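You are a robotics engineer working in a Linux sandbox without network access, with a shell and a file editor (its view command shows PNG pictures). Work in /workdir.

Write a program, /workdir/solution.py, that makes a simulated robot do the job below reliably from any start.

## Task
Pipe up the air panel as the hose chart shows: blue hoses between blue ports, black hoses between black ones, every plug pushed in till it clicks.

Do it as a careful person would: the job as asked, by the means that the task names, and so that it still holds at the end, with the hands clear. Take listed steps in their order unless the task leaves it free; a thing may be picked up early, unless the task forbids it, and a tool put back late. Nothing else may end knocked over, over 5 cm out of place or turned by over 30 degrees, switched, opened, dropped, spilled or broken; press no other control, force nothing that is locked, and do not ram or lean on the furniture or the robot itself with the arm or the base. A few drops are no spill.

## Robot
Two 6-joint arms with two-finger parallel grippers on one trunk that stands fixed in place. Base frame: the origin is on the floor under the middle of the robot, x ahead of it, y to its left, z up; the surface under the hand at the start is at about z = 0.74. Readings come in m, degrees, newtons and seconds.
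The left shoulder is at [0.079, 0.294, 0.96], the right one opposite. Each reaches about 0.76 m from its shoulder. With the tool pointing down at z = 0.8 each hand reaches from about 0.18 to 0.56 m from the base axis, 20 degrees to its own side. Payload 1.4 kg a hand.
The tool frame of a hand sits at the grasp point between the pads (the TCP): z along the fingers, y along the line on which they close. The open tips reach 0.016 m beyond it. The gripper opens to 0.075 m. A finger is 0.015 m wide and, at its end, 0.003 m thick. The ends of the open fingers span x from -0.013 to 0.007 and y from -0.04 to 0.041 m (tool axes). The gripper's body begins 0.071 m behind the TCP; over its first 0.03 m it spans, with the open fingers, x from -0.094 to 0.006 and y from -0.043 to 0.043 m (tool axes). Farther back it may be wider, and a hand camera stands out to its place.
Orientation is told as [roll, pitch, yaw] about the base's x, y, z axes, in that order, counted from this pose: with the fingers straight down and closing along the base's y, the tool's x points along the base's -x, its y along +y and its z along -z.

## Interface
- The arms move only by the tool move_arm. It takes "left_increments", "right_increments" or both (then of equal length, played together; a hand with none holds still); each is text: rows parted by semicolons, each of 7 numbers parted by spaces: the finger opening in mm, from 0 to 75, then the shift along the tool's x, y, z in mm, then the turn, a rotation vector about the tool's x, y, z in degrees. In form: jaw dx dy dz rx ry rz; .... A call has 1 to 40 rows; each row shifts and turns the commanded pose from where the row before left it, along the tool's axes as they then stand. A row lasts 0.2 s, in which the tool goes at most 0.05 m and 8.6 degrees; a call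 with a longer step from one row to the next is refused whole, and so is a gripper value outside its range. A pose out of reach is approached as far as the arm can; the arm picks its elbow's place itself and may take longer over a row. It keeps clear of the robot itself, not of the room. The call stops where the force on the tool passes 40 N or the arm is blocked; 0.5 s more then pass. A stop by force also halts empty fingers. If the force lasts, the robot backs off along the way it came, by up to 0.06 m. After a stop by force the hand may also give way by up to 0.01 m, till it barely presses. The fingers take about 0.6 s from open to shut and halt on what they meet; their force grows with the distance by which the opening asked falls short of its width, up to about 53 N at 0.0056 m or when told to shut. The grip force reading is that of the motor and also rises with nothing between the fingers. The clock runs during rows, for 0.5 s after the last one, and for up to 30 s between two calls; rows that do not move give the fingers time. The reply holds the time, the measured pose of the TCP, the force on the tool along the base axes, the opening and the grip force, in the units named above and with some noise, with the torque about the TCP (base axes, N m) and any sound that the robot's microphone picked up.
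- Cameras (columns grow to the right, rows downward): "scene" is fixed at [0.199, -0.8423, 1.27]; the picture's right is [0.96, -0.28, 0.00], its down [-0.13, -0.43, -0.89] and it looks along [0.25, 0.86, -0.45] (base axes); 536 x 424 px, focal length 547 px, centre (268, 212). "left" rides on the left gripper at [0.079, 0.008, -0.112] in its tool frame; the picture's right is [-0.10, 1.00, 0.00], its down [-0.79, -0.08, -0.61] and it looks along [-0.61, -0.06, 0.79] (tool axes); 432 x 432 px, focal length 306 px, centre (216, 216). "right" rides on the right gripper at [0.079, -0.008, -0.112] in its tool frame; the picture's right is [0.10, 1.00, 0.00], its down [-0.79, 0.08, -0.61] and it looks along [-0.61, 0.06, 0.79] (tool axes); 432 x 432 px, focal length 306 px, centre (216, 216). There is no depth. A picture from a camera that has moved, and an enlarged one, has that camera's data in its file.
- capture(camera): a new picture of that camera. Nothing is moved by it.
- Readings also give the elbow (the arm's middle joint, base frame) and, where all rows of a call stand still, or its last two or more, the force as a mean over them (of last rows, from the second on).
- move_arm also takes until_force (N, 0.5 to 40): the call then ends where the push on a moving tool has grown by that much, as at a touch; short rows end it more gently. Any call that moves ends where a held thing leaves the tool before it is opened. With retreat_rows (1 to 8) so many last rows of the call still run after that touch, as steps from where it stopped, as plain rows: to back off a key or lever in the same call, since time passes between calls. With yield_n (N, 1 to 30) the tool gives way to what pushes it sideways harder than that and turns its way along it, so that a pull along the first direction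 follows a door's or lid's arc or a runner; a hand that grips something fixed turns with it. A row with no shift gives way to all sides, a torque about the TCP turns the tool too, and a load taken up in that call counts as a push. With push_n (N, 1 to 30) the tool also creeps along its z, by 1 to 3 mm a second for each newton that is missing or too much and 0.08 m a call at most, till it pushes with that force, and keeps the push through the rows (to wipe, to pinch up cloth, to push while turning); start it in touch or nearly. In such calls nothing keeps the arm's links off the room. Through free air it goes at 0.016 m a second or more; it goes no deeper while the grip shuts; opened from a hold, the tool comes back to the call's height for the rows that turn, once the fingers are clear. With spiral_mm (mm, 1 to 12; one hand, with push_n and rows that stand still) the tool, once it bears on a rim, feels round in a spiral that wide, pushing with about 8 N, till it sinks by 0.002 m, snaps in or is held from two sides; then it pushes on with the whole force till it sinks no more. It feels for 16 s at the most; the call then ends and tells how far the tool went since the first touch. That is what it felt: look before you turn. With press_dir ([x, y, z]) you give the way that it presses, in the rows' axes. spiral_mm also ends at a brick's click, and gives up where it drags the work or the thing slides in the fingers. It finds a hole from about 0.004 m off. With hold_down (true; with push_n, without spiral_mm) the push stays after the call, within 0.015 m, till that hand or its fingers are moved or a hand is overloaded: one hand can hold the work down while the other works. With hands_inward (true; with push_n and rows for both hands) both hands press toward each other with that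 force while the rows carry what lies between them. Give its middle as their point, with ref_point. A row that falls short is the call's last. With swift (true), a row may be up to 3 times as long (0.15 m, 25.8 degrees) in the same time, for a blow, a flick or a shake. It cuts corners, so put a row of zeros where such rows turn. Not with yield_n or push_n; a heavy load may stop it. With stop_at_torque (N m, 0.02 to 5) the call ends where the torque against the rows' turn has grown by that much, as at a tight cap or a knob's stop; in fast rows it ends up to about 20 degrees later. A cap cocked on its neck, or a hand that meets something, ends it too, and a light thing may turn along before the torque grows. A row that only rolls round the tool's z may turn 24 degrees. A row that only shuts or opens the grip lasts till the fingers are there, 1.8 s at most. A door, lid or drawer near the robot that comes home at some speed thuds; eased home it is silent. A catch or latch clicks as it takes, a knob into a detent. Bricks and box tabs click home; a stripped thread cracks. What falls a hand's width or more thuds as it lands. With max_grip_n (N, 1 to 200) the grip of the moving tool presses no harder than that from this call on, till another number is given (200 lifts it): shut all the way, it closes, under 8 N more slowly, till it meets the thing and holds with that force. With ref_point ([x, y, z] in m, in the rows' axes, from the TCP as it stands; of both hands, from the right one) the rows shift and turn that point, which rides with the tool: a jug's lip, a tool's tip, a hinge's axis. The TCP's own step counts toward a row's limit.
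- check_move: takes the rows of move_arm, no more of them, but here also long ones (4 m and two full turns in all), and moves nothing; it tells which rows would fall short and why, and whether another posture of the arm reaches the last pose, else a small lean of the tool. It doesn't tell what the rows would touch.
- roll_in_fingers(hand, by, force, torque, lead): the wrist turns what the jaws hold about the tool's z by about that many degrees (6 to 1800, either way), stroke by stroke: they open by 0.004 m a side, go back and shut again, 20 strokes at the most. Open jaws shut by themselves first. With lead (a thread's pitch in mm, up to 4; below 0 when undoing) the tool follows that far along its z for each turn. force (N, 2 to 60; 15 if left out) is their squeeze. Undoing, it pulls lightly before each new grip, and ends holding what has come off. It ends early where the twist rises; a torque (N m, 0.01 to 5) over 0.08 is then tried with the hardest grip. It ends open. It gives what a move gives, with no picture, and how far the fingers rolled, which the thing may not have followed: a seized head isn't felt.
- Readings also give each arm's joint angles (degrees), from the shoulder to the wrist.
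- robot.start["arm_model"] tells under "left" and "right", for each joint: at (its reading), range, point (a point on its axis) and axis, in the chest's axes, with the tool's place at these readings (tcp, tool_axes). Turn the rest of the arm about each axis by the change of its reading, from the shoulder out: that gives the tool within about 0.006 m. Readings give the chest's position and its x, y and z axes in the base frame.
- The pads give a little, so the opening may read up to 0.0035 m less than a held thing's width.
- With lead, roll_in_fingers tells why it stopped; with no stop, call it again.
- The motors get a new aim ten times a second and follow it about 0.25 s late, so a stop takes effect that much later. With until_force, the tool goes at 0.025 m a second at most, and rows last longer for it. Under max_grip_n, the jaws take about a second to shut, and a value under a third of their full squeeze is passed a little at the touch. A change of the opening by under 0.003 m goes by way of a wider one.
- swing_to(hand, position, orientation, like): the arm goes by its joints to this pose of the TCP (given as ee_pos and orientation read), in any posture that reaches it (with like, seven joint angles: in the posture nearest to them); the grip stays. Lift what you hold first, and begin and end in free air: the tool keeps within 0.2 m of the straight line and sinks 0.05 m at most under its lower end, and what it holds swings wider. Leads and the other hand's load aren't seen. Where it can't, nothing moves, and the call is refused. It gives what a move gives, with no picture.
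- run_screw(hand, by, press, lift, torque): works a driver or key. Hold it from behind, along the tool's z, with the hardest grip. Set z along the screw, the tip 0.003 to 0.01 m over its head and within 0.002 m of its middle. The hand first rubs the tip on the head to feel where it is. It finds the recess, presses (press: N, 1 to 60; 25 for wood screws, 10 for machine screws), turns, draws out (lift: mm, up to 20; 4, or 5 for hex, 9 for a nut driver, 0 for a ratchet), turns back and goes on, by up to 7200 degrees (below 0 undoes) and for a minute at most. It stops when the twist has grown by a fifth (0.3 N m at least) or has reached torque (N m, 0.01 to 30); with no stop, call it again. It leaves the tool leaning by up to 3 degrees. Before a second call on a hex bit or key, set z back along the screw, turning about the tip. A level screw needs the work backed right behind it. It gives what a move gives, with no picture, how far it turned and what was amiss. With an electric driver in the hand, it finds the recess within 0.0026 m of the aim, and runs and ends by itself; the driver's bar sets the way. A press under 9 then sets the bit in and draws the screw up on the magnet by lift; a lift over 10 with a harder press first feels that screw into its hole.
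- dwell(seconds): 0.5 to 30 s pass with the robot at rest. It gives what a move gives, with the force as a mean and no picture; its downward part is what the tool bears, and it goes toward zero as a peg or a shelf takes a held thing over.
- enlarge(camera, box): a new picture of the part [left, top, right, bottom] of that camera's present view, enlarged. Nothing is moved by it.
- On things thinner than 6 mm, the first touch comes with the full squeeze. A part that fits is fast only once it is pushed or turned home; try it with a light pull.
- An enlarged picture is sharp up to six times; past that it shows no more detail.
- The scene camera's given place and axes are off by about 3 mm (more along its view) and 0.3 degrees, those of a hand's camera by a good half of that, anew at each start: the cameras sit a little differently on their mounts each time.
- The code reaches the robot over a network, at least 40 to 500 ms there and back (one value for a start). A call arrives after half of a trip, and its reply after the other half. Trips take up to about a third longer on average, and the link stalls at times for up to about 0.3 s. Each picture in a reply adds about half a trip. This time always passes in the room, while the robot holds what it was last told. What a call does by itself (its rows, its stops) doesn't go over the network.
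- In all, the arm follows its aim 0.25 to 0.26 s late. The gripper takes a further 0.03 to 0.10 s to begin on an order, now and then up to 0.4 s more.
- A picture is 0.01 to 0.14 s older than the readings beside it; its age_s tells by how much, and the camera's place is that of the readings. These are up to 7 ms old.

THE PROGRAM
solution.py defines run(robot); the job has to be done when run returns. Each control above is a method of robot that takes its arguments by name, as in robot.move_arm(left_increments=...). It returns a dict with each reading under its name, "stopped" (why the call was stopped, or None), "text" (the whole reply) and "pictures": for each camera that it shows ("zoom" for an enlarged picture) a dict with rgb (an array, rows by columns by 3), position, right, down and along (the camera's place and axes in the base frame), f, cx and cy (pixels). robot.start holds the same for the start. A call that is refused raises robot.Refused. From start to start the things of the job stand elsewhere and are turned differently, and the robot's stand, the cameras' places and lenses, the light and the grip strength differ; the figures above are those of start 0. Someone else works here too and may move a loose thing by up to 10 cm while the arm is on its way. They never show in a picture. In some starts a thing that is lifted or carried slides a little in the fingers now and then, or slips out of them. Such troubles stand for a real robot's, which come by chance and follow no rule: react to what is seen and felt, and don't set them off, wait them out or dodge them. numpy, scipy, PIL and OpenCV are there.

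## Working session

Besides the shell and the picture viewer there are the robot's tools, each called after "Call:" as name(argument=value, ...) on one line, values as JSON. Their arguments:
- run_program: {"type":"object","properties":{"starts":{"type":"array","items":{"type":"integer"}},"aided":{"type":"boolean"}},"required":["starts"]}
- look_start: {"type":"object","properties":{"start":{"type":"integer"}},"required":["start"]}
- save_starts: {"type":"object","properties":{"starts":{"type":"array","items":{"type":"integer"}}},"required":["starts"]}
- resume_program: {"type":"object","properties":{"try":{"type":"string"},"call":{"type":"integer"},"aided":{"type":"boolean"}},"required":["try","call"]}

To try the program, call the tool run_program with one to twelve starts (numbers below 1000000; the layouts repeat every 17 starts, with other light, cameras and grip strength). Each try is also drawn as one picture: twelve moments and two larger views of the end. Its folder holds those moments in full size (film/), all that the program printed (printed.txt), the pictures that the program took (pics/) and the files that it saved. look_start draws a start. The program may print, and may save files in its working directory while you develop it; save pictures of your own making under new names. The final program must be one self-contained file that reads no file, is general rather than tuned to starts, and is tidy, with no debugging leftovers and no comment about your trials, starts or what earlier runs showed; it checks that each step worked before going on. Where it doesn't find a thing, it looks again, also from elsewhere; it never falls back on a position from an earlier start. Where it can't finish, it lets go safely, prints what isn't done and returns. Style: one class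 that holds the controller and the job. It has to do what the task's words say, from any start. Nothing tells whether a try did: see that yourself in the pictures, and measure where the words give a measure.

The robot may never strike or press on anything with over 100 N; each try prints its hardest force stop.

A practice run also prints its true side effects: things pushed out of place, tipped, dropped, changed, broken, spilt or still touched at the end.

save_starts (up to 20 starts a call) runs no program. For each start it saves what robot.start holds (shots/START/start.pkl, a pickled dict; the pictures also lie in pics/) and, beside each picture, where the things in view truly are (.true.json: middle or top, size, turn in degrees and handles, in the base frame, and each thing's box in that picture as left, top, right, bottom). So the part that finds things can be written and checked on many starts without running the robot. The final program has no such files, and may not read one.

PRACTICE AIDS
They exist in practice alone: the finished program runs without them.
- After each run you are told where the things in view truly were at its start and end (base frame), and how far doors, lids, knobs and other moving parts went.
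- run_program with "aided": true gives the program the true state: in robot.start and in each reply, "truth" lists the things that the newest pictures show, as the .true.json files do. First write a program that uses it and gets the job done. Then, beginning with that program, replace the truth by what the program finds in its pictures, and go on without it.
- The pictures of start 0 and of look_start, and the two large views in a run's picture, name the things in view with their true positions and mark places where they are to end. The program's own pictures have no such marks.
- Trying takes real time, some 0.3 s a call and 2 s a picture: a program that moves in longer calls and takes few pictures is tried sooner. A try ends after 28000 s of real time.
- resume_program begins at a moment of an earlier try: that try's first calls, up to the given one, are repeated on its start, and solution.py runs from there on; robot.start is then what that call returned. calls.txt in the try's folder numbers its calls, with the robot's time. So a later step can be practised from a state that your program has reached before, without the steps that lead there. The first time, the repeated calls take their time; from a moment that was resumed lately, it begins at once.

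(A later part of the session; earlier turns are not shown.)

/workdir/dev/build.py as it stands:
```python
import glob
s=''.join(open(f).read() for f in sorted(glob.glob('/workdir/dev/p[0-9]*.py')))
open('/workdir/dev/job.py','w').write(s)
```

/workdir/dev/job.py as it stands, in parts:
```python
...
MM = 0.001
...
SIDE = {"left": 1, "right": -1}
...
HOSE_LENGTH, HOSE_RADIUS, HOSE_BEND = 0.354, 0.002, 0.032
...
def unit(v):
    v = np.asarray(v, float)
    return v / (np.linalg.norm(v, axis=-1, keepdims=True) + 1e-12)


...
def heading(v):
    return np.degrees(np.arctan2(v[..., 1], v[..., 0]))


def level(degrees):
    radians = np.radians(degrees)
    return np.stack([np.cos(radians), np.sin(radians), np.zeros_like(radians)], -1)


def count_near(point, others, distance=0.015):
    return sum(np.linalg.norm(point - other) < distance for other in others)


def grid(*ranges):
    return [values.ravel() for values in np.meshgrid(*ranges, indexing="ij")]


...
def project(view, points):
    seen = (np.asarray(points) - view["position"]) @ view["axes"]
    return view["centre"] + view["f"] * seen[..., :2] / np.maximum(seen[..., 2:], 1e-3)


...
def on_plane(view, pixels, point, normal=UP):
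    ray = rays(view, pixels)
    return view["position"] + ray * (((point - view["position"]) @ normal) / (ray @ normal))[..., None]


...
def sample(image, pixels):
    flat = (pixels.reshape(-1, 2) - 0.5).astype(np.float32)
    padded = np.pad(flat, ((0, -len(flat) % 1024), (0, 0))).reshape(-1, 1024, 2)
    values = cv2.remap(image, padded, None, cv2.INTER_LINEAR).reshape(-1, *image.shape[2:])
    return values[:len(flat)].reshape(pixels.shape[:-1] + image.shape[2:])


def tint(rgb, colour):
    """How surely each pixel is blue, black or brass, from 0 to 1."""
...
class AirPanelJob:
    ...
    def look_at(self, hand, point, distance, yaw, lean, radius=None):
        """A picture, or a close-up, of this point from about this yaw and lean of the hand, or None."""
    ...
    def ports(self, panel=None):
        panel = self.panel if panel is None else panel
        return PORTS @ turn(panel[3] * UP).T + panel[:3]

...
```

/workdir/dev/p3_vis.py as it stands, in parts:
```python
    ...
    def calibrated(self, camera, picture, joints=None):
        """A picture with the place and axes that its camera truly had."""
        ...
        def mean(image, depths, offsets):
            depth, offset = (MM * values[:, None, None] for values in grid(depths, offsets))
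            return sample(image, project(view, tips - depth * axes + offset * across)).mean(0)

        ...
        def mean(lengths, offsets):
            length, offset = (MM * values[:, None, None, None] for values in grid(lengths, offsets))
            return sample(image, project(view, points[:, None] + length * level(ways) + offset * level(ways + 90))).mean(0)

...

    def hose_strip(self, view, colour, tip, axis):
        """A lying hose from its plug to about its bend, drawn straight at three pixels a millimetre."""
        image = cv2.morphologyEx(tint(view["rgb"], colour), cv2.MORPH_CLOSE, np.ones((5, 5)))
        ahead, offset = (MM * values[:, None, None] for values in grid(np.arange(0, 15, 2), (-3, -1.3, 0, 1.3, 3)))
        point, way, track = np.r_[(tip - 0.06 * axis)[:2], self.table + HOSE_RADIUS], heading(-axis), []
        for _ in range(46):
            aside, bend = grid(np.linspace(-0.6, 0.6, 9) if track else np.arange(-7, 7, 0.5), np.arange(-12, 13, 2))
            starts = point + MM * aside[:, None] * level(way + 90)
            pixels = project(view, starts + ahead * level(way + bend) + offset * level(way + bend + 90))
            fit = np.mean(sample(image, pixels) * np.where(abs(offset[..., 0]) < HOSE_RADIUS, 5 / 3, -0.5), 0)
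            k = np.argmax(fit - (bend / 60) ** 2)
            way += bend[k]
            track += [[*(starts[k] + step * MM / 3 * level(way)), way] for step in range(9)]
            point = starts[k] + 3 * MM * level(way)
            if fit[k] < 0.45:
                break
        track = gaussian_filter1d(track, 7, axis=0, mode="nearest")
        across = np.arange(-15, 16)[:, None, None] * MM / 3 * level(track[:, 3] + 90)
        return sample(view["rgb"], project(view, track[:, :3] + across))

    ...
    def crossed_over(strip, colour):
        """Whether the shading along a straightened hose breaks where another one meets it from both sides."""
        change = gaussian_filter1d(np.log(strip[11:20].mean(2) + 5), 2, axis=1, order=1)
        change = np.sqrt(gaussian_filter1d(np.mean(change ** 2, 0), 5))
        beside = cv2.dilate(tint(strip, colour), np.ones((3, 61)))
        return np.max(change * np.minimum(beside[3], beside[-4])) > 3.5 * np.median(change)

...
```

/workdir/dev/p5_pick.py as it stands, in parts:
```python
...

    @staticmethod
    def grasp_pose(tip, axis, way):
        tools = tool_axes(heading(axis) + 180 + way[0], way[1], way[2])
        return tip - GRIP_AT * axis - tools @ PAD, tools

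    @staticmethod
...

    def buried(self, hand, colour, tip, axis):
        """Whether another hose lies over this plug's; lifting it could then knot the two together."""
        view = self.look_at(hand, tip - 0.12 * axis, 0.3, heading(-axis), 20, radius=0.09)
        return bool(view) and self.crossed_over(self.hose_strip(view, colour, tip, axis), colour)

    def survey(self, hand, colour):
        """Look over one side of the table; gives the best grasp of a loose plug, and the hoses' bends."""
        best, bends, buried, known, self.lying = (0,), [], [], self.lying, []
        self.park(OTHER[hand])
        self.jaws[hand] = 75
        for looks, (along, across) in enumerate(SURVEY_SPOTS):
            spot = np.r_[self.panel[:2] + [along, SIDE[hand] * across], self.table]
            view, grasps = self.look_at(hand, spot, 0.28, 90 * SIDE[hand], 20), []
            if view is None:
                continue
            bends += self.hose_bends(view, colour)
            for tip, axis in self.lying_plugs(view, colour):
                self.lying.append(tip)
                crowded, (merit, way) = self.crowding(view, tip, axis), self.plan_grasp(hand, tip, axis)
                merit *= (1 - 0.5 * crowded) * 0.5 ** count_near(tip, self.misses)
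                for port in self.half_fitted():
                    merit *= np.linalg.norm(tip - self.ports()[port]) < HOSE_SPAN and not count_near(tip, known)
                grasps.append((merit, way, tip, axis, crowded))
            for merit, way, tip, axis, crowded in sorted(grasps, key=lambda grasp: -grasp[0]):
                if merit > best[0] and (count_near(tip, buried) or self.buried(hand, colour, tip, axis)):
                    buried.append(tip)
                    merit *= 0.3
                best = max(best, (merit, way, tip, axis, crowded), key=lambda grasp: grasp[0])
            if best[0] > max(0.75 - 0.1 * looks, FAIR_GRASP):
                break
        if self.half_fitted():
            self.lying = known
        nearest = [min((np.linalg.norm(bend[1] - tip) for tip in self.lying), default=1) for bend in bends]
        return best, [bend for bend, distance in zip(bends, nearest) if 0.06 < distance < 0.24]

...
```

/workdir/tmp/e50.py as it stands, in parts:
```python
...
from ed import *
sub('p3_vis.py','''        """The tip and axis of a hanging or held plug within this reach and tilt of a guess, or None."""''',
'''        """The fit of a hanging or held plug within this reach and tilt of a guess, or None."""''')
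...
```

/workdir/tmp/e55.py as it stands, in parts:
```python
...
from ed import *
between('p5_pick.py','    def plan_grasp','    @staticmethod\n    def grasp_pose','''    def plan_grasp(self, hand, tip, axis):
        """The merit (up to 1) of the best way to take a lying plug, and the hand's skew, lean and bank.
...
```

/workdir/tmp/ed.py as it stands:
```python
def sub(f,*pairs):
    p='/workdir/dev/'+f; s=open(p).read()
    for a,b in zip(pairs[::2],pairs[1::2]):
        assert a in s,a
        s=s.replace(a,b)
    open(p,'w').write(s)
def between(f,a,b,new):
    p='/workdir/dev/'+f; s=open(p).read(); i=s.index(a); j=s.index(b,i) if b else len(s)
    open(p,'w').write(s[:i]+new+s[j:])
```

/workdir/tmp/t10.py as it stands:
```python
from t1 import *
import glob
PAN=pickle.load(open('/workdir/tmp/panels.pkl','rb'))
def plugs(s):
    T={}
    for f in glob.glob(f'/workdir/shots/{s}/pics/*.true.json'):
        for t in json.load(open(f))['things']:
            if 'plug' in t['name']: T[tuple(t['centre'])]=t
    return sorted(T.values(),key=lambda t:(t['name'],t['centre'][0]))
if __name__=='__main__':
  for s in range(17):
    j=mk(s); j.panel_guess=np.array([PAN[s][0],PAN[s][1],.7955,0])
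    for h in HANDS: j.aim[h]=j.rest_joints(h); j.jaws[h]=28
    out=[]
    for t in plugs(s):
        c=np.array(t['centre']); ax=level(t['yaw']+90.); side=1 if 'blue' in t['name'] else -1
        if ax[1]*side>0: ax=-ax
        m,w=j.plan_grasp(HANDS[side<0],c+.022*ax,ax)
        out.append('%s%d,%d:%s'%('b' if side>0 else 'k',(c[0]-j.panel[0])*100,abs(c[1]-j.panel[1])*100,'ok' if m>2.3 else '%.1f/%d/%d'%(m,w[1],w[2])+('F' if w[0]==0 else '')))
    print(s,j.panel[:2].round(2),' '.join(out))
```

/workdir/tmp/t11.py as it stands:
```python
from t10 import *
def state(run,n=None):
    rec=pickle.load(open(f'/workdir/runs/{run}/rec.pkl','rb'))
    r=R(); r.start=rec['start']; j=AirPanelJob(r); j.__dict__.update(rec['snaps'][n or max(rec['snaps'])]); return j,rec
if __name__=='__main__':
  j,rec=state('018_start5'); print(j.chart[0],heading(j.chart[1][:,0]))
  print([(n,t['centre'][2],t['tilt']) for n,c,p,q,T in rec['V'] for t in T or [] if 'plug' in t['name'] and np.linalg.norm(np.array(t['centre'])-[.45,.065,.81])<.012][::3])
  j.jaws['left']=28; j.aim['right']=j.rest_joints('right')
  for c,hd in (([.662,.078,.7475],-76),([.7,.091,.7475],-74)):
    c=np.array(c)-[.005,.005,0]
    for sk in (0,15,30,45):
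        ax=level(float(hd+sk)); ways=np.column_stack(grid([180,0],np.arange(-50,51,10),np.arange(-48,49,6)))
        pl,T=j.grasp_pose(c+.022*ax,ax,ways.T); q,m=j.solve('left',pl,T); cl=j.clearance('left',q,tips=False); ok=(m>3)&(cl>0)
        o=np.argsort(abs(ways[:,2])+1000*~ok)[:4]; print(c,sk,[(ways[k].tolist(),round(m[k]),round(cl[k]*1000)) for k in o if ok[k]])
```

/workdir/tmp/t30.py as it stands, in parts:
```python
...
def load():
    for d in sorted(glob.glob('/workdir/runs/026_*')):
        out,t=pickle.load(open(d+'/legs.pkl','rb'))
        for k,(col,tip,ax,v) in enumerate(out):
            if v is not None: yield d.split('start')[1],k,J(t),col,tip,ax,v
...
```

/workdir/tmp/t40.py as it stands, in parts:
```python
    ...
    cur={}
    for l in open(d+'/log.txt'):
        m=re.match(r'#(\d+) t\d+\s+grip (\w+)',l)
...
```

View /workdir/tmp/a.png

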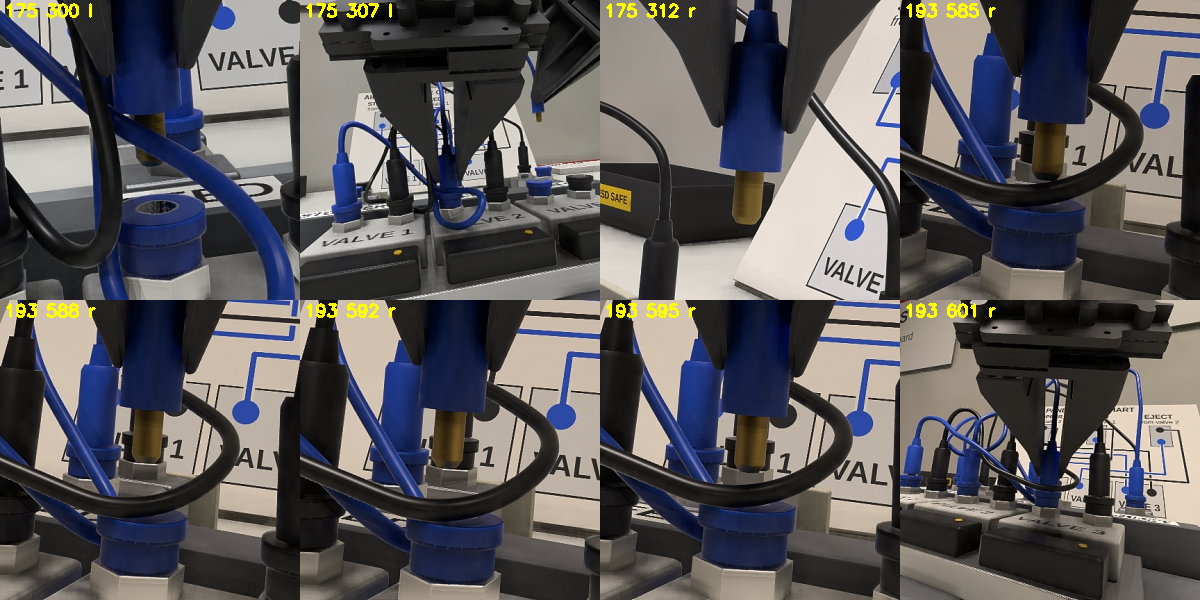

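```bash
cd /workdir; cat > tmp/t52.py <<'E'
from t11 import *
import sys,re
for d in sorted(glob.glob('/workdir/runs/%s_*'%sys.argv[1])):
    run=d.split('/')[-1]; j,rec=state(run); P=j.panel
    ev=[(int(m[1]),m[2]) for m in re.finditer(r'#(\d+) t\d+\s+at ports (.*)',open(d+'/log.txt').read())]
    picks=[int(m[1]) for m in re.finditer(r'#(\d+) t\d+\s+survey',open(d+'/log.txt').read())]+[10**6]
    print(run)
    for n0,e in ev:
        n1=min(p for p in picks if p>n0); H={}
        for n,c,p,q,T in rec['V']:
            if n1-6<=n<=n1+60:
                for i,t in enumerate(T or []):
                    if 'air hose' in t['name'] and t['centre'][2]>.8 and abs(t['centre'][1]-P[1])<.2 and t['centre'][2]<.93:
                        key=(t['name'][:4],)+tuple(np.round((np.array(t['centre'])-P[:3])*100).astype(int)); H[key]=1
        print('  ',re.sub("[a-z':{} ]+"," ",e),'|',*['%s%d,%d,%d'%(k[0][2],*k[1:]) for k in H][:7])
E
cd tmp; python3 t52.py 032; python3 - <<'E'
from t11 import *
j,rec=state('032_start175'); print([t for t in rec['V'][-3][4] if 'air hose' in t['name']][:2])
E
```

```text
032_start171
    1, 9 -47, 54  | a4,-1,6 a4,-1,5 u5,5,12 a4,0,3 a4,0,2
    0, 8 -54, 12  | u5,5,11 a4,-1,2 u6,5,11 a7,-2,13 a8,-2,11 a8,-2,10
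    3, 11 -19, 47  | u6,5,11 a4,-1,2 a8,-2,10 u6,-1,13 u6,-2,12
    2, 10 -5, 47  | u6,5,11 a4,-1,2 u6,-3,11 a8,-3,10 a7,3,13 a7,2,11
    7, 5 -47, 47  | u6,5,11 a4,-1,2 u6,-3,11 a8,-3,10 a7,2,10 u7,3,13 u6,3,12
    6, 4 -47, 5  |
032_start173
    1, 9 -47, 47  | a5,3,11 a5,4,8 u5,5,13 a5,4,7 u6,5,12 a5,4,6
    0, 8 -54, 12  | u6,5,11 a4,3,6 a4,-6,13 a4,-6,12 a5,-6,12
    3, 11 -19, 47  | u6,5,11 a5,-6,11 a4,3,6 a5,-6,10 a4,4,5 a4,4,6 u1,-5,13
    2, 10 2, 47  | u6,5,11 a4,-7,9 u1,-6,10 a4,4,6 u2,-6,10 a4,-8,5 u0,-7,8
    7, 5 -47, 47  | u6,4,11 a4,-8,3 u0,-7,4 a4,4,6 a7,3,10 u1,5,13 u1,5,12
    6, 4 -47, 5  |
032_start175
    1, 9 -47, 47  | a6,2,11 u3,3,13 a6,4,8 u2,3,12 u2,4,12 u2,4,11 u2,3,9
    0, 8 -54, 12  | u2,2,8 a4,3,7 u2,3,6 a5,4,6 u2,3,5 a5,4,5 a5,4,4
    3, 11 -19, 47  | u2,3,4 a4,3,5 a10,-2,9 a5,4,4 u2,3,3 a6,5,4 a5,5,5
    2, 10 -5, 47  | u2,3,3 u8,-3,11 a5,4,3 a10,-2,9 a5,4,13 a5,4,11 a5,4,10
    7, 5 -47, 47  | u2,3,3 a5,3,6 u8,-3,11 a5,4,3 a10,-2,9
    6, 4 -47, 5  |
032_start182
    1, 9 -47, 54  | a7,5,11 u6,4,13 u6,4,12 u7,4,11
    0, 8 -47, 12  | u7,4,11 a7,5,11
    3, 11 -19, 47  | u7,4,11 a7,5,11 a9,-3,10 u2,-7,11 u2,-7,9 u3,-8,9 u2,-7,7
    2, 10 -5, 47  | u2,-8,5 u8,4,11 a7,5,11 a9,-3,10
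    7, 5 -47, 47  | u2,-8,3 a8,2,10 u8,4,10 a7,4,11 a9,-3,10 u1,4,13 u1,4,11
    6, 4 -47, 5  |
032_start186
    1, 9 -47, 54  | a9,6,10 a9,7,10 u6,4,13 u6,4,12
    0, 8 -54, 12  | a9,7,9 u6,3,11 a4,-9,11 a5,-9,10 a5,-9,9
    3, 11 -26, 47  | a4,-9,4 a9,7,9 u6,3,11 u2,-7,9 u3,-8,8 u3,-8,7 u2,-8,7
    2, 10 -19, 47  | a4,-9,3 u2,-7,3 a9,7,9 u6,3,11 a10,8,8 u6,4,11 a10,8,6
    7, 5 -47, 47  | a4,-9,3 u2,-7,3 a9,8,7 u7,4,10 a8,2,10 u2,3,11 u2,2,9
    6, 4 -47, 12  |
032_start193
    1, 9 -47, 47  | a5,-1,4 u5,1,10 u5,1,9 u5,1,8 a6,-1,3 u5,1,5
    0, 8 -54, 12  | a5,-1,3 u4,1,4 u4,1,3
    3, 11 -26, 47  | a5,-1,3 a10,-3,10 u4,1,3 u8,-4,13 u8,-4,12
    2, 10 -19, 47  | u8,-5,11 a5,-1,3 a10,-3,10 u4,1,3
    7, 5 -47, 47  | u8,-5,10 a5,-1,3 a11,-3,10 u4,1,3 a9,1,10 u4,2,10 u4,3,9
    6, 4 -47, 19  |
[{'name': 'blue air hose', 'centre': [0.464, 0.009, 0.822], 'corners': [[0.408, -0.012, 0.792], [0.53, -0.02, 0.827], [0.53, -0.02, 0.827], [0.45, 0.066, 0.832]], 'top_z': 0.864}, {'name': 'black air hose', 'centre': [0.491, 0.01, 0.86], 'corners': [[0.45, -0.106, 0.832], [0.45, -0.106, 0.832], [0.575, 0.086, 0.828], [0.574, 0.086, 0.833]], 'top_z': 0.882}]
```

```bash
cd /workdir; python3 - <<'E'
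from PIL import Image
import glob
im=Image.open('runs/032_start175/film.png'); print(im.size)
ims=[]
for r in ('175','193','171','186'):
    a=Image.open(f'runs/032_start{r}/film.png'); w,h=a.size
    ims.append(a.crop((0,int(h*.6),w,h)))
W=ims[0].size[0]; H=ims[0].size[1]
o=Image.new('RGB',(W,H*2))
for k,i in enumerate(ims[:2]): o.paste(i,(0,k*H))
o.save('tmp/a.png'); print(o.size)
E
```

```text
(1280, 1000)
(1280, 800)
```

View /workdir/tmp/a.png

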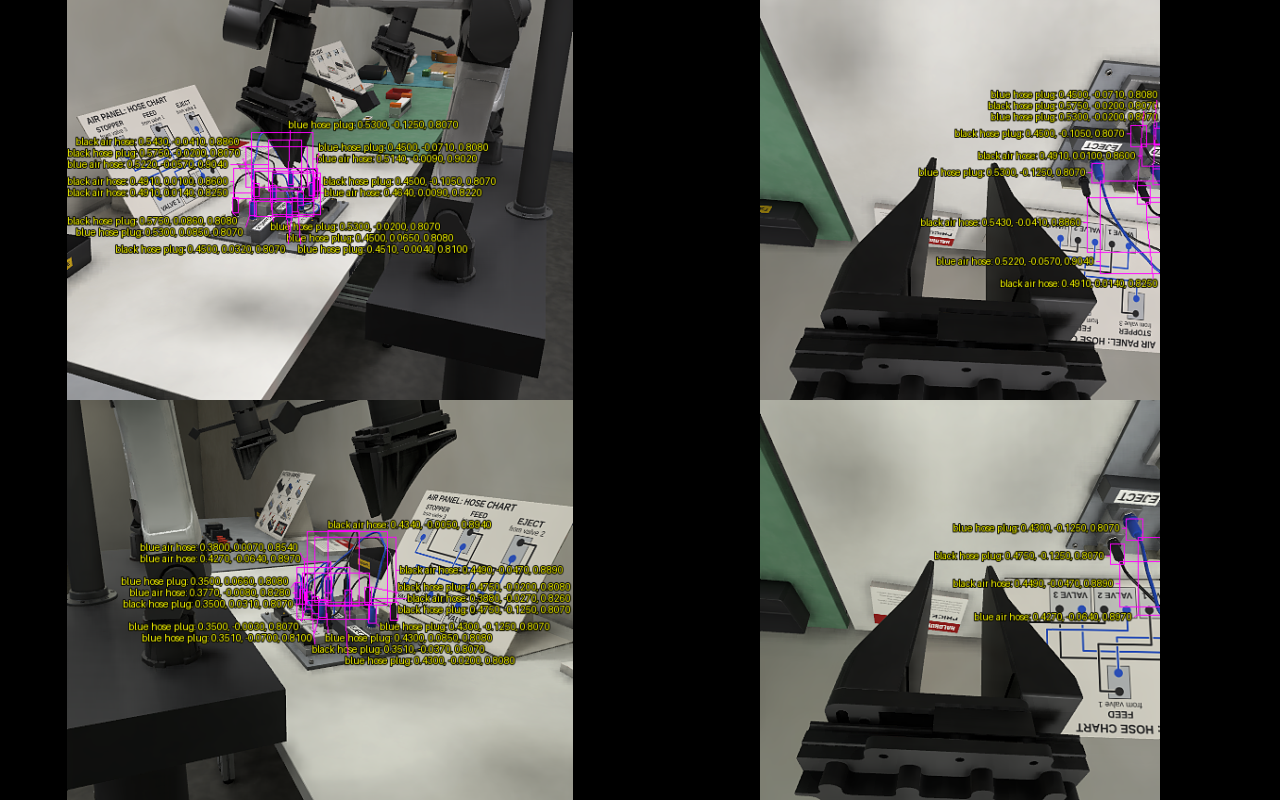

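```bash
cd /workdir/tmp; cat > t53.py <<'E'
from t11 import *
import sys,re
rows=[]
for d in sorted(sum((glob.glob('/workdir/runs/%s_*'%a) for a in sys.argv[1:]),[])):
    run=d.split('/')[-1]; rec=pickle.load(open(d+'/rec.pkl','rb')); L=open(d+'/log.txt').read(); V=rec['V']
    P=rec['guess']+rec['errors'][:4]; ports=PORTS+P[:3]
    grips=[(int(m[1]),m[2],np.array(m[3].split(),float)) for m in re.finditer(r'#(\d+) t\d+\s+grip (\w+) c \[(.*?)\]',L)]
    pushes=[int(m[1]) for m in re.finditer(r'#(\d+) t\d+\s+pushed \w+ True',L)]
    meets=[(int(m[1])) for m in re.finditer(r'#(\d+) t\d+\s+meeting',L)]
    for m in re.finditer(r"#(\d+) t\d+\s+at ports {'left': (\d+), 'right': (\d+)} {'left': (\S+), 'right': (\S+)}",L):
        n0,a,b=int(m[1]),int(m[2]),int(m[3]); G=[g for g in grips if g[0]<n0 and g[2][2]<.77][-1]
        done=[p for p in pushes if p>n0][:2]
        if len(done)<2: continue
        side=None
        for n,c,p,q,T in V[::-1]:
            if n<G[0] and T:
                for i,t in enumerate(T):
                    if 'plug' in t['name'] and np.linalg.norm(t['centre']-G[2])<.02:
                        k=i
                        while k>=0 and 'air hose' not in T[k]['name']: k-=1
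                        if k>=0 and i-k<=2:
                            ax=level(t['yaw']+90.); hose=np.array(T[k]['centre'])-t['centre']
                            if ax@hose>0: ax=-ax
                            side=np.cross(ax,hose)[2]*100
                if side is not None: break
        mid=(ports[a]+ports[b])/2; ch=unit(ports[b]-ports[a]); nrm=np.cross(UP,ch); nrm*=np.sign(nrm[0]); seq=[]
        for n,c,p,q,T in V:
            if n>=done[1]:
                for t in T or []:
                    if 'air hose' in t['name'] and t['name'][:4]==COLOURS[a%2][:4] and t['centre'][2]>.8:
                        C=np.array(t['corners'])
                        if abs((t['centre']-mid)@ch)<.022 and np.linalg.norm(t['centre']-mid)<.13: seq.append((n,(t['centre']-mid)@nrm*100,(t['centre'][2]-P[2])*100))
        if seq: rows.append((a,b,run[-3:],G[1][0],side,seq[0],[s for s in seq if s[0]<done[1]+40][-1:] ,m[4],m[5]))
for r in sorted(rows,key=lambda r:(r[0],r[1],r[4] or 0)):
    print(r[0],r[1],r[2],r[3],'side',None if r[4] is None else round(r[4],1),'lean %.1f z %.0f'%r[5][1:],*['-> %.1f z %.0f'%s[1:] for s in r[6]],r[7],r[8])
E
python3 t53.py 030 032 | awk '{printf "%s | ", $0; if(NR%2==0)print ""}'
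```

```text
0 8 186 l side -2.5 lean -2.1 z 6 -> -3.4 z 5 -54 12 | 0 8 174 l side -2.5 lean -1.8 z 4 -> -2.5 z 4 -47 12 | 
0 8 176 l side -2.4 lean -2.2 z 2 -> -3.1 z 2 -54 12 | 0 8 193 l side -2.4 lean -1.3 z 4 -54 12 | 
0 8 193 l side -2.4 lean -1.4 z 10 -54 12 | 0 8 185 l side -2.3 lean -1.9 z 4 -> -2.6 z 4 -47 12 | 
0 8 175 l side -2.3 lean -1.9 z 7 -> -3.1 z 8 -54 12 | 0 8 178 l side -2.2 lean -2.6 z 3 -> -3.3 z 3 -47 12 | 
0 8 180 l side 1.0 lean 1.3 z 7 -> -0.3 z 7 -47 12 | 0 8 171 l side 1.1 lean 2.4 z 10 -> 2.4 z 10 -54 12 | 
0 8 171 l side 1.1 lean 1.2 z 11 -> 1.5 z 11 -54 12 | 0 8 186 l side 1.2 lean 1.0 z 11 -> 0.6 z 11 -54 12 | 
0 8 172 l side 1.2 lean 2.0 z 11 -> 2.0 z 11 -54 12 | 0 8 170 l side 2.0 lean 3.7 z 10 -> 3.8 z 10 -47 12 | 
0 8 173 l side 2.4 lean 1.9 z 11 -> 1.9 z 11 -54 12 | 0 8 173 l side 2.4 lean 1.8 z 11 -> 1.8 z 11 -54 12 | 
0 8 182 l side 2.4 lean 4.2 z 4 -> 4.2 z 4 -47 12 | 0 8 182 l side 2.4 lean 1.9 z 11 -> 1.9 z 11 -47 12 | 
1 9 185 r side -1.7 lean 5.0 z 9 -> 5.1 z 9 -47 47 | 1 9 180 r side -1.7 lean 5.0 z 9 -> 5.1 z 9 -47 54 | 
1 9 186 r side -0.4 lean 3.8 z 11 -> 3.7 z 11 -47 47 | 1 9 186 r side -0.4 lean 4.8 z 10 -> 4.5 z 10 -47 54 | 
1 9 172 r side None lean 5.6 z 9 -> 5.6 z 9 -47 47 | 1 9 176 r side 0.5 lean 3.1 z 10 -> 3.2 z 10 -47 47 | 
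1 9 193 r side 0.5 lean 3.5 z 10 -> 3.4 z 10 -47 47 | 1 9 193 r side 0.5 lean -3.9 z 5 -> -3.8 z 4 -47 47 | 
1 9 174 r side 2.6 lean 0.1 z 11 -> 0.9 z 11 -47 54 | 1 9 170 r side 2.7 lean 0.4 z 11 -> 0.5 z 11 -47 47 | 
1 9 171 r side 2.7 lean -3.7 z 7 -> -4.0 z 5 -47 54 | 1 9 171 r side 2.7 lean 0.2 z 11 -> 1.3 z 8 -47 47 | 
1 9 173 r side 2.7 lean 0.1 z 11 -> 0.1 z 11 -47 47 | 1 9 175 r side 2.8 lean -0.0 z 11 -> 1.1 z 8 -47 47 | 
1 9 182 r side 2.8 lean 3.1 z 10 -> 3.1 z 10 -47 54 | 1 9 182 r side 2.8 lean 2.4 z 11 -> 2.3 z 11 -47 54 | 
1 9 173 r side 2.8 lean -0.0 z 11 -> -0.6 z 11 -47 47 | 1 9 178 r side 2.9 lean 0.1 z 11 -> 1.0 z 11 -47 47 | 
2 10 173 l side -9.0 lean 4.1 z 9 -> 4.1 z 9 -12 47 | 2 10 170 l side -4.1 lean -2.8 z 4 -> -2.8 z 4 2 47 | 
2 10 186 l side -2.4 lean -3.5 z 3 -> -3.6 z 3 -19 47 | 2 10 171 l side -2.4 lean -3.2 z 3 -> -3.3 z 3 -5 47 | 
2 10 173 l side -2.3 lean -3.2 z 9 -> -3.1 z 10 2 47 | 2 10 178 l side -2.2 lean -3.6 z 5 -> -3.6 z 5 -5 47 | 
2 10 186 l side -2.0 lean -3.5 z 4 -> -3.5 z 3 -19 47 | 2 10 182 l side -1.7 lean -3.4 z 5 -> -3.5 z 5 -5 47 | 
2 10 174 l side -1.5 lean -3.5 z 3 -> -3.6 z 3 -5 47 | 2 10 175 l side 0.9 lean 3.7 z 11 -> 3.7 z 11 -5 47 | 
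2 10 185 l side 1.0 lean 5.0 z 9 -> 5.0 z 9 -12 47 | 2 10 171 l side 1.1 lean 2.6 z 11 -> 2.7 z 11 -5 47 | 
2 10 182 l side 1.8 lean 2.6 z 11 -> 2.6 z 11 -5 47 | 2 10 176 l side 2.1 lean 6.7 z 8 -> 6.7 z 8 -26 47 | 
3 11 193 r side -7.4 lean 4.4 z 10 -> 4.5 z 10 -26 47 | 3 11 170 r side -2.1 lean 5.0 z 9 -> 5.0 z 9 -19 47 | 
3 11 176 r side -2.1 lean 5.0 z 10 -> 5.0 z 10 -33 47 | 3 11 186 r side -1.8 lean 1.9 z 11 -> 2.1 z 11 -26 47 | 
3 11 174 r side -1.7 lean 4.7 z 9 -> 4.8 z 9 -19 47 | 3 11 185 r side -1.6 lean 3.2 z 11 -> 3.2 z 11 -19 47 | 
3 11 171 r side -1.0 lean 4.0 z 10 -> 4.0 z 10 -19 47 | 3 11 178 r side None lean 4.6 z 10 -> 4.7 z 9 -19 47 | 
3 11 182 r side None lean 5.1 z 9 -> 5.1 z 9 -19 47 | 3 11 175 r side None lean 5.6 z 9 -> 5.7 z 9 -19 47 | 
3 11 182 r side None lean 4.3 z 10 -> 4.3 z 10 -19 47 | 3 11 193 r side 1.6 lean -3.3 z 4 -> -3.3 z 4 -33 47 | 
3 11 186 r side 2.2 lean -3.3 z 4 -> -3.4 z 4 -26 47 | 3 11 180 r side 2.6 lean -1.1 z 11 -> -1.1 z 11 -19 47 | 
3 11 172 r side 2.7 lean 0.6 z 11 -> 0.6 z 11 -19 47 | 3 11 173 r side 2.7 lean -3.3 z 5 -> -3.3 z 4 -19 47 | 
3 11 171 r side 2.7 lean -4.0 z 6 -> -3.9 z 5 -19 47 | 3 11 173 r side 2.7 lean -1.0 z 11 -> -0.8 z 11 -19 47 | 
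6 4 182 l side -2.5 lean -3.3 z 6 -> -3.3 z 6 -47 5 | 6 4 186 l side -2.5 lean -2.5 z 6 -> -2.5 z 6 -47 12 | 
6 4 182 l side -2.2 lean -2.8 z 7 -> -2.8 z 7 -47 5 | 6 4 172 l side -2.2 lean -3.9 z 6 -> -3.9 z 6 -47 5 | 
6 4 178 l side -1.7 lean -3.5 z 6 -> -3.5 z 6 -47 5 | 6 4 185 l side -1.5 lean -3.1 z 5 -> 6.5 z 9 -47 5 | 
6 4 176 l side -1.1 lean 7.8 z 8 -> -0.8 z 2 -47 26 | 6 4 193 l side -1.0 lean 0.3 z 6 -> 0.7 z 3 -47 19 | 
6 4 173 l side -0.7 lean -4.4 z 6 -> -4.4 z 6 -47 5 | 6 4 171 l side 1.1 lean 2.0 z 11 -> 2.0 z 11 -47 5 | 
6 4 174 l side 1.2 lean 3.7 z 10 -> -0.2 z 3 -47 5 | 6 4 180 l side 1.8 lean 0.7 z 6 -> 4.0 z 10 -47 5 | 
6 4 170 l side 2.2 lean -2.3 z 4 -> -2.3 z 4 -47 5 | 6 4 175 l side 2.9 lean -2.2 z 3 -> 3.1 z 11 -47 5 | 
7 5 182 r side -2.1 lean 0.6 z 10 -> 4.9 z 10 -47 47 | 7 5 176 r side -1.7 lean 5.1 z 9 -> 3.9 z 9 -47 47 | 
7 5 193 r side -1.7 lean 5.9 z 10 -> 2.2 z 10 -47 47 | 7 5 182 r side -1.7 lean 5.0 z 9 -> 5.0 z 9 -47 47 | 
7 5 174 r side -1.6 lean -1.2 z 11 -> 3.0 z 9 -47 47 | 7 5 170 r side None lean 5.1 z 8 -> 3.4 z 8 -47 47 | 
7 5 180 r side None lean 1.6 z 10 -> 1.6 z 10 -47 47 | 7 5 186 r side None lean -1.7 z 6 -> -1.7 z 6 -47 47 | 
7 5 171 r side None lean 3.7 z 10 -> -0.1 z 10 -47 47 | 7 5 173 r side None lean -3.3 z 6 -> -0.6 z 10 -47 47 | 
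7 5 186 r side None lean 0.8 z 10 -> 0.9 z 10 -47 47 | 7 5 178 r side 2.7 lean -3.0 z 7 -> 4.4 z 9 -47 47 | 
7 5 185 r side 2.8 lean -2.3 z 5 -> 3.7 z 10 -47 47 | 7 5 175 r side 2.8 lean -2.9 z 6 -> 4.4 z 9 -47 47 | 
```

```bash
cd /workdir; cat > tmp/e57.py <<'E'
import sys; sys.path.insert(0,'/workdir/tmp')
from ed import *
between('p3_vis.py','    def hose_strip','    @staticmethod\n    def crossed_over','''    def follow_hose(self, view, colour, tip, axis):
        """The points and headings along a lying hose from its plug into its bend, three to a millimetre."""
        image = cv2.morphologyEx(tint(view["rgb"], colour), cv2.MORPH_CLOSE, np.ones((5, 5)))
        ahead, offset = (MM * values[:, None, None] for values in grid(np.arange(0, 15, 2), (-3, -1.3, 0, 1.3, 3)))
        point, way, track = np.r_[(tip - 0.06 * axis)[:2], self.table + HOSE_RADIUS], heading(-axis), []
        for _ in range(58):
            aside, bend = grid(np.linspace(-0.6, 0.6, 9) if track else np.arange(-7, 7, 0.5), np.arange(-16, 17, 2))
            starts = point + MM * aside[:, None] * level(way + 90)
            pixels = project(view, starts + ahead * level(way + bend) + offset * level(way + bend + 90))
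            fit = np.mean(sample(image, pixels) * np.where(abs(offset[..., 0]) < HOSE_RADIUS, 5 / 3, -0.5), 0)
            k = np.argmax(fit - (bend / 60) ** 2)
            way += bend[k]
            track += [[*(starts[k] + step * MM / 3 * level(way)), way] for step in range(9)]
            point = starts[k] + 3 * MM * level(way)
            if fit[k] < 0.45:
                break
        return np.split(gaussian_filter1d(track, 7, axis=0, mode="nearest"), [3], axis=1)

''')
between('p3_vis.py','    @staticmethod\n    def crossed_over','        change = gaussian','''    @staticmethod
    def crossed_over(view, colour, points, ways):
        """Whether the shading along a hose breaks where another one meets it from both sides."""
        strip = sample(view["rgb"], project(view, points + np.arange(-15, 16)[:, None, None] * MM / 3 * level(ways + 90)))
''')
sub('p3_vis.py','''        return np.split(gaussian_filter1d(track, 7, axis=0, mode="nearest"), [3], axis=1)
''','''        track = gaussian_filter1d(track, 7, axis=0, mode="nearest")
        return track[:, :3], track[:, 3]
''')
between('p5_pick.py','    def buried','    def survey','''    def judge_hose(self, hand, colour, tip, axis):
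        """How well it suits (up to 1) to take a hose by this plug.

        Lifting it from under another hose could knot the two.  And a hose keeps its curve: taken by
        the plug from which it curves to the far side, its arch later stands clear of the valve ports.
        """
        view = self.look_at(hand, tip - 0.135 * axis, 0.3, heading(-axis), 20, radius=0.1)
        if view is None:
            return 1.0
        points, ways = self.follow_hose(view, colour, tip, axis)
        buried = self.crossed_over(view, colour, points[:410], ways[:410])
        return (0.3 if buried else 1.0) * (0.55 if SIDE[hand] * (ways[-1] - ways[0]) > 0 else 1.0)

''')
sub('p5_pick.py','''        best, bends, buried, known, self.lying = (0,), [], [], self.lying, []''','''        best, bends, judged, known, self.lying = (0,), [], [], self.lying, []''')
sub('p5_pick.py','''                if merit > best[0] and (count_near(tip, buried) or self.buried(hand, colour, tip, axis)):
                    buried.append(tip)
                    merit *= 0.3
                best = max(best, (merit, way, tip, axis, crowded), key=lambda grasp: grasp[0])
''','''                if merit > best[0]:
                    suits = [suits for other, suits in judged if count_near(tip, [other])]
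                    judged.append((tip, suits[0] if suits else self.judge_hose(hand, colour, tip, axis)))
                    best = max(best, (merit * judged[-1][1], way, tip, axis, crowded), key=lambda grasp: grasp[0])
''')
E
python3 tmp/e57.py; python3 dev/build.py; cat > tmp/t54.py <<'E'
from t11 import *
import sys
out=[]
for d in sorted(sum((glob.glob('/workdir/runs/%s_*'%a) for a in sys.argv[1:]),[])):
    run=d.split('/')[-1]; j,rec=state(run); o=[]
    for n,c,p,q,T in rec['V']:
        if c=='scene' or not(400<p['f']<900) or n<25 or not T: continue
        v=j.calibrated(c,p,q)
        if v['axes'][2,2]>-.7 or v['position'][2]<.93: continue
        mid=on_plane(v,np.array(p['rgb'].shape[1::-1])/2,np.array([0,0,.742]))
        best=None
        for i,t in enumerate(T):
            if 'plug' in t['name'] and t['centre'][2]<.76:
                k=i
                while k>=0 and 'air hose' not in T[k]['name']: k-=1
                if k<0 or i-k>2: continue
                ax=level(t['yaw']+90.); hose=np.array(T[k]['centre'])-t['centre']
                if ax@hose>0: ax=-ax
                e=np.linalg.norm((t['centre']-.098*ax-mid)[:2])
                if best is None or e<best[0]: best=(e,t,ax,np.cross(ax,hose)[2]*100)
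        if best is None or best[0]>.02: continue
        e,t,ax,side=best; col=t['name'].split()[0]
        # shift for the calibration: nearest detected
        pts,ways=j.follow_hose(v,col,np.array(t['centre'])+.022*ax,ax); tr=ways[-1]-ways[0]
        o.append('%d:%.0f/%.0f(%d)%s'%(n,side,tr,len(ways)//9,'' if side*tr<0 else '!!'))
    print(run[-3:],*o)
E
cd tmp; python3 t54.py 030 032
```

```text
170 32:3/-65(51) 98:-1/46(52) 100:2/-82(53) 170:-2/98(58) 264:-4/59(51) 487:2/2(52)!!
171 32:3/-105(58) 102:1/-133(58) 170:3/-99(58) 237:-2/147(58)
172 103:1/-129(58) 180:3/0(1)!! 251:1/-84(55) 333:-2/123(58) 433:-2/125(58)
173 33:3/-115(58) 94:-2/89(57) 96:2/-123(58) 175:3/-113(58) 246:0/131(58)!! 248:0/125(58)!! 311:-9/52(37)
174 32:3/-123(58) 102:-2/98(58) 172:-2/91(55) 243:-2/107(58) 247:-2/103(58) 330:-2/32(50) 410:1/0(1)!!
176 32:-2/0(1)!! 34:2/-89(58) 36:0/-51(50) 100:3/-45(53) 102:-2/0(1)!! 104:-2/0(1)!! 175:1/-97(58) 193:-2/64(54) 257:2/-62(53) 259:-2/0(1)!! 261:2/0(1)!! 263:2/0(1)!! 336:-2/87(53) 436:-1/0(1)!!
178 32:3/-119(58) 107:-2/105(58) 256:-2/35(50) 334:3/-117(58) 410:-2/43(50) 414:-2/109(58)
180 32:-2/121(58) 108:1/-115(58) 181:3/-133(58) 244:-2/97(58) 262:1/0(1)!! 440:2/-108(58)
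182 32:3/0(1)!! 118:2/0(1)!! 273:2/0(1)!! 357:-2/141(58) 488:-2/80(58)
185 32:-2/121(58) 104:-1/61(52) 108:-2/125(58) 182:-2/49(51) 259:1/-45(50) 326:3/-117(58) 394:-1/136(58) 425:-2/69(56)
186 32:-0/82(52) 93:-3/58(53) 161:2/-127(58) 179:-2/62(51) 258:-2/99(58) 413:-2/61(56) 431:2/-69(52) 437:2/-56(51) 457:-1/52(54) 476:-1/56(54) 500:-2/82(57) 506:-2/66(56) 527:-3/0(1)!! 533:-3/0(1)!! 566:0/-175(58)
193 32:2/-76(53) 34:0/-122(58) 100:1/0(1)!! 182:2/-112(58) 249:2/0(1)!! 323:-2/95(54) 499:-14/0(1)!! 503:-14/0(1)!! 507:-14/0(1)!! 541:-14/0(1)!! 564:-14/0(1)!! 568:-14/0(1)!!
171 32:3/-106(58) 106:1/-133(58) 176:-1/98(58) 238:1/-137(58) 396:1/-137(58)
173 33:3/-103(57) 105:-2/10(56) 107:2/-121(58) 177:3/-97(56) 251:-0/129(58) 253:-0/93(53) 284:-2/50(56) 506:-1/34(50)
175 32:3/0(1)!! 119:-2/121(58) 256:1/-63(51) 450:3/-137(58)
182 32:3/0(1)!! 132:2/0(1)!! 302:-2/0(1)!! 380:-1/-153(58)!! 382:0/-135(58) 406:-2/173(58) 560:-3/86(58)
186 32:-0/77(52) 101:1/-55(52) 171:2/-127(58) 261:-2/117(58) 427:-3/67(56)
193 32:2/-101(58) 34:-2/49(51) 36:0/-48(49) 110:1/0(1)!! 291:-2/0(1)!! 293:-2/0(1)!! 295:3/-42(54) 297:2/0(1)!! 372:-2/92(54) 491:1/-95(58) 520:-1/0(1)!!
```

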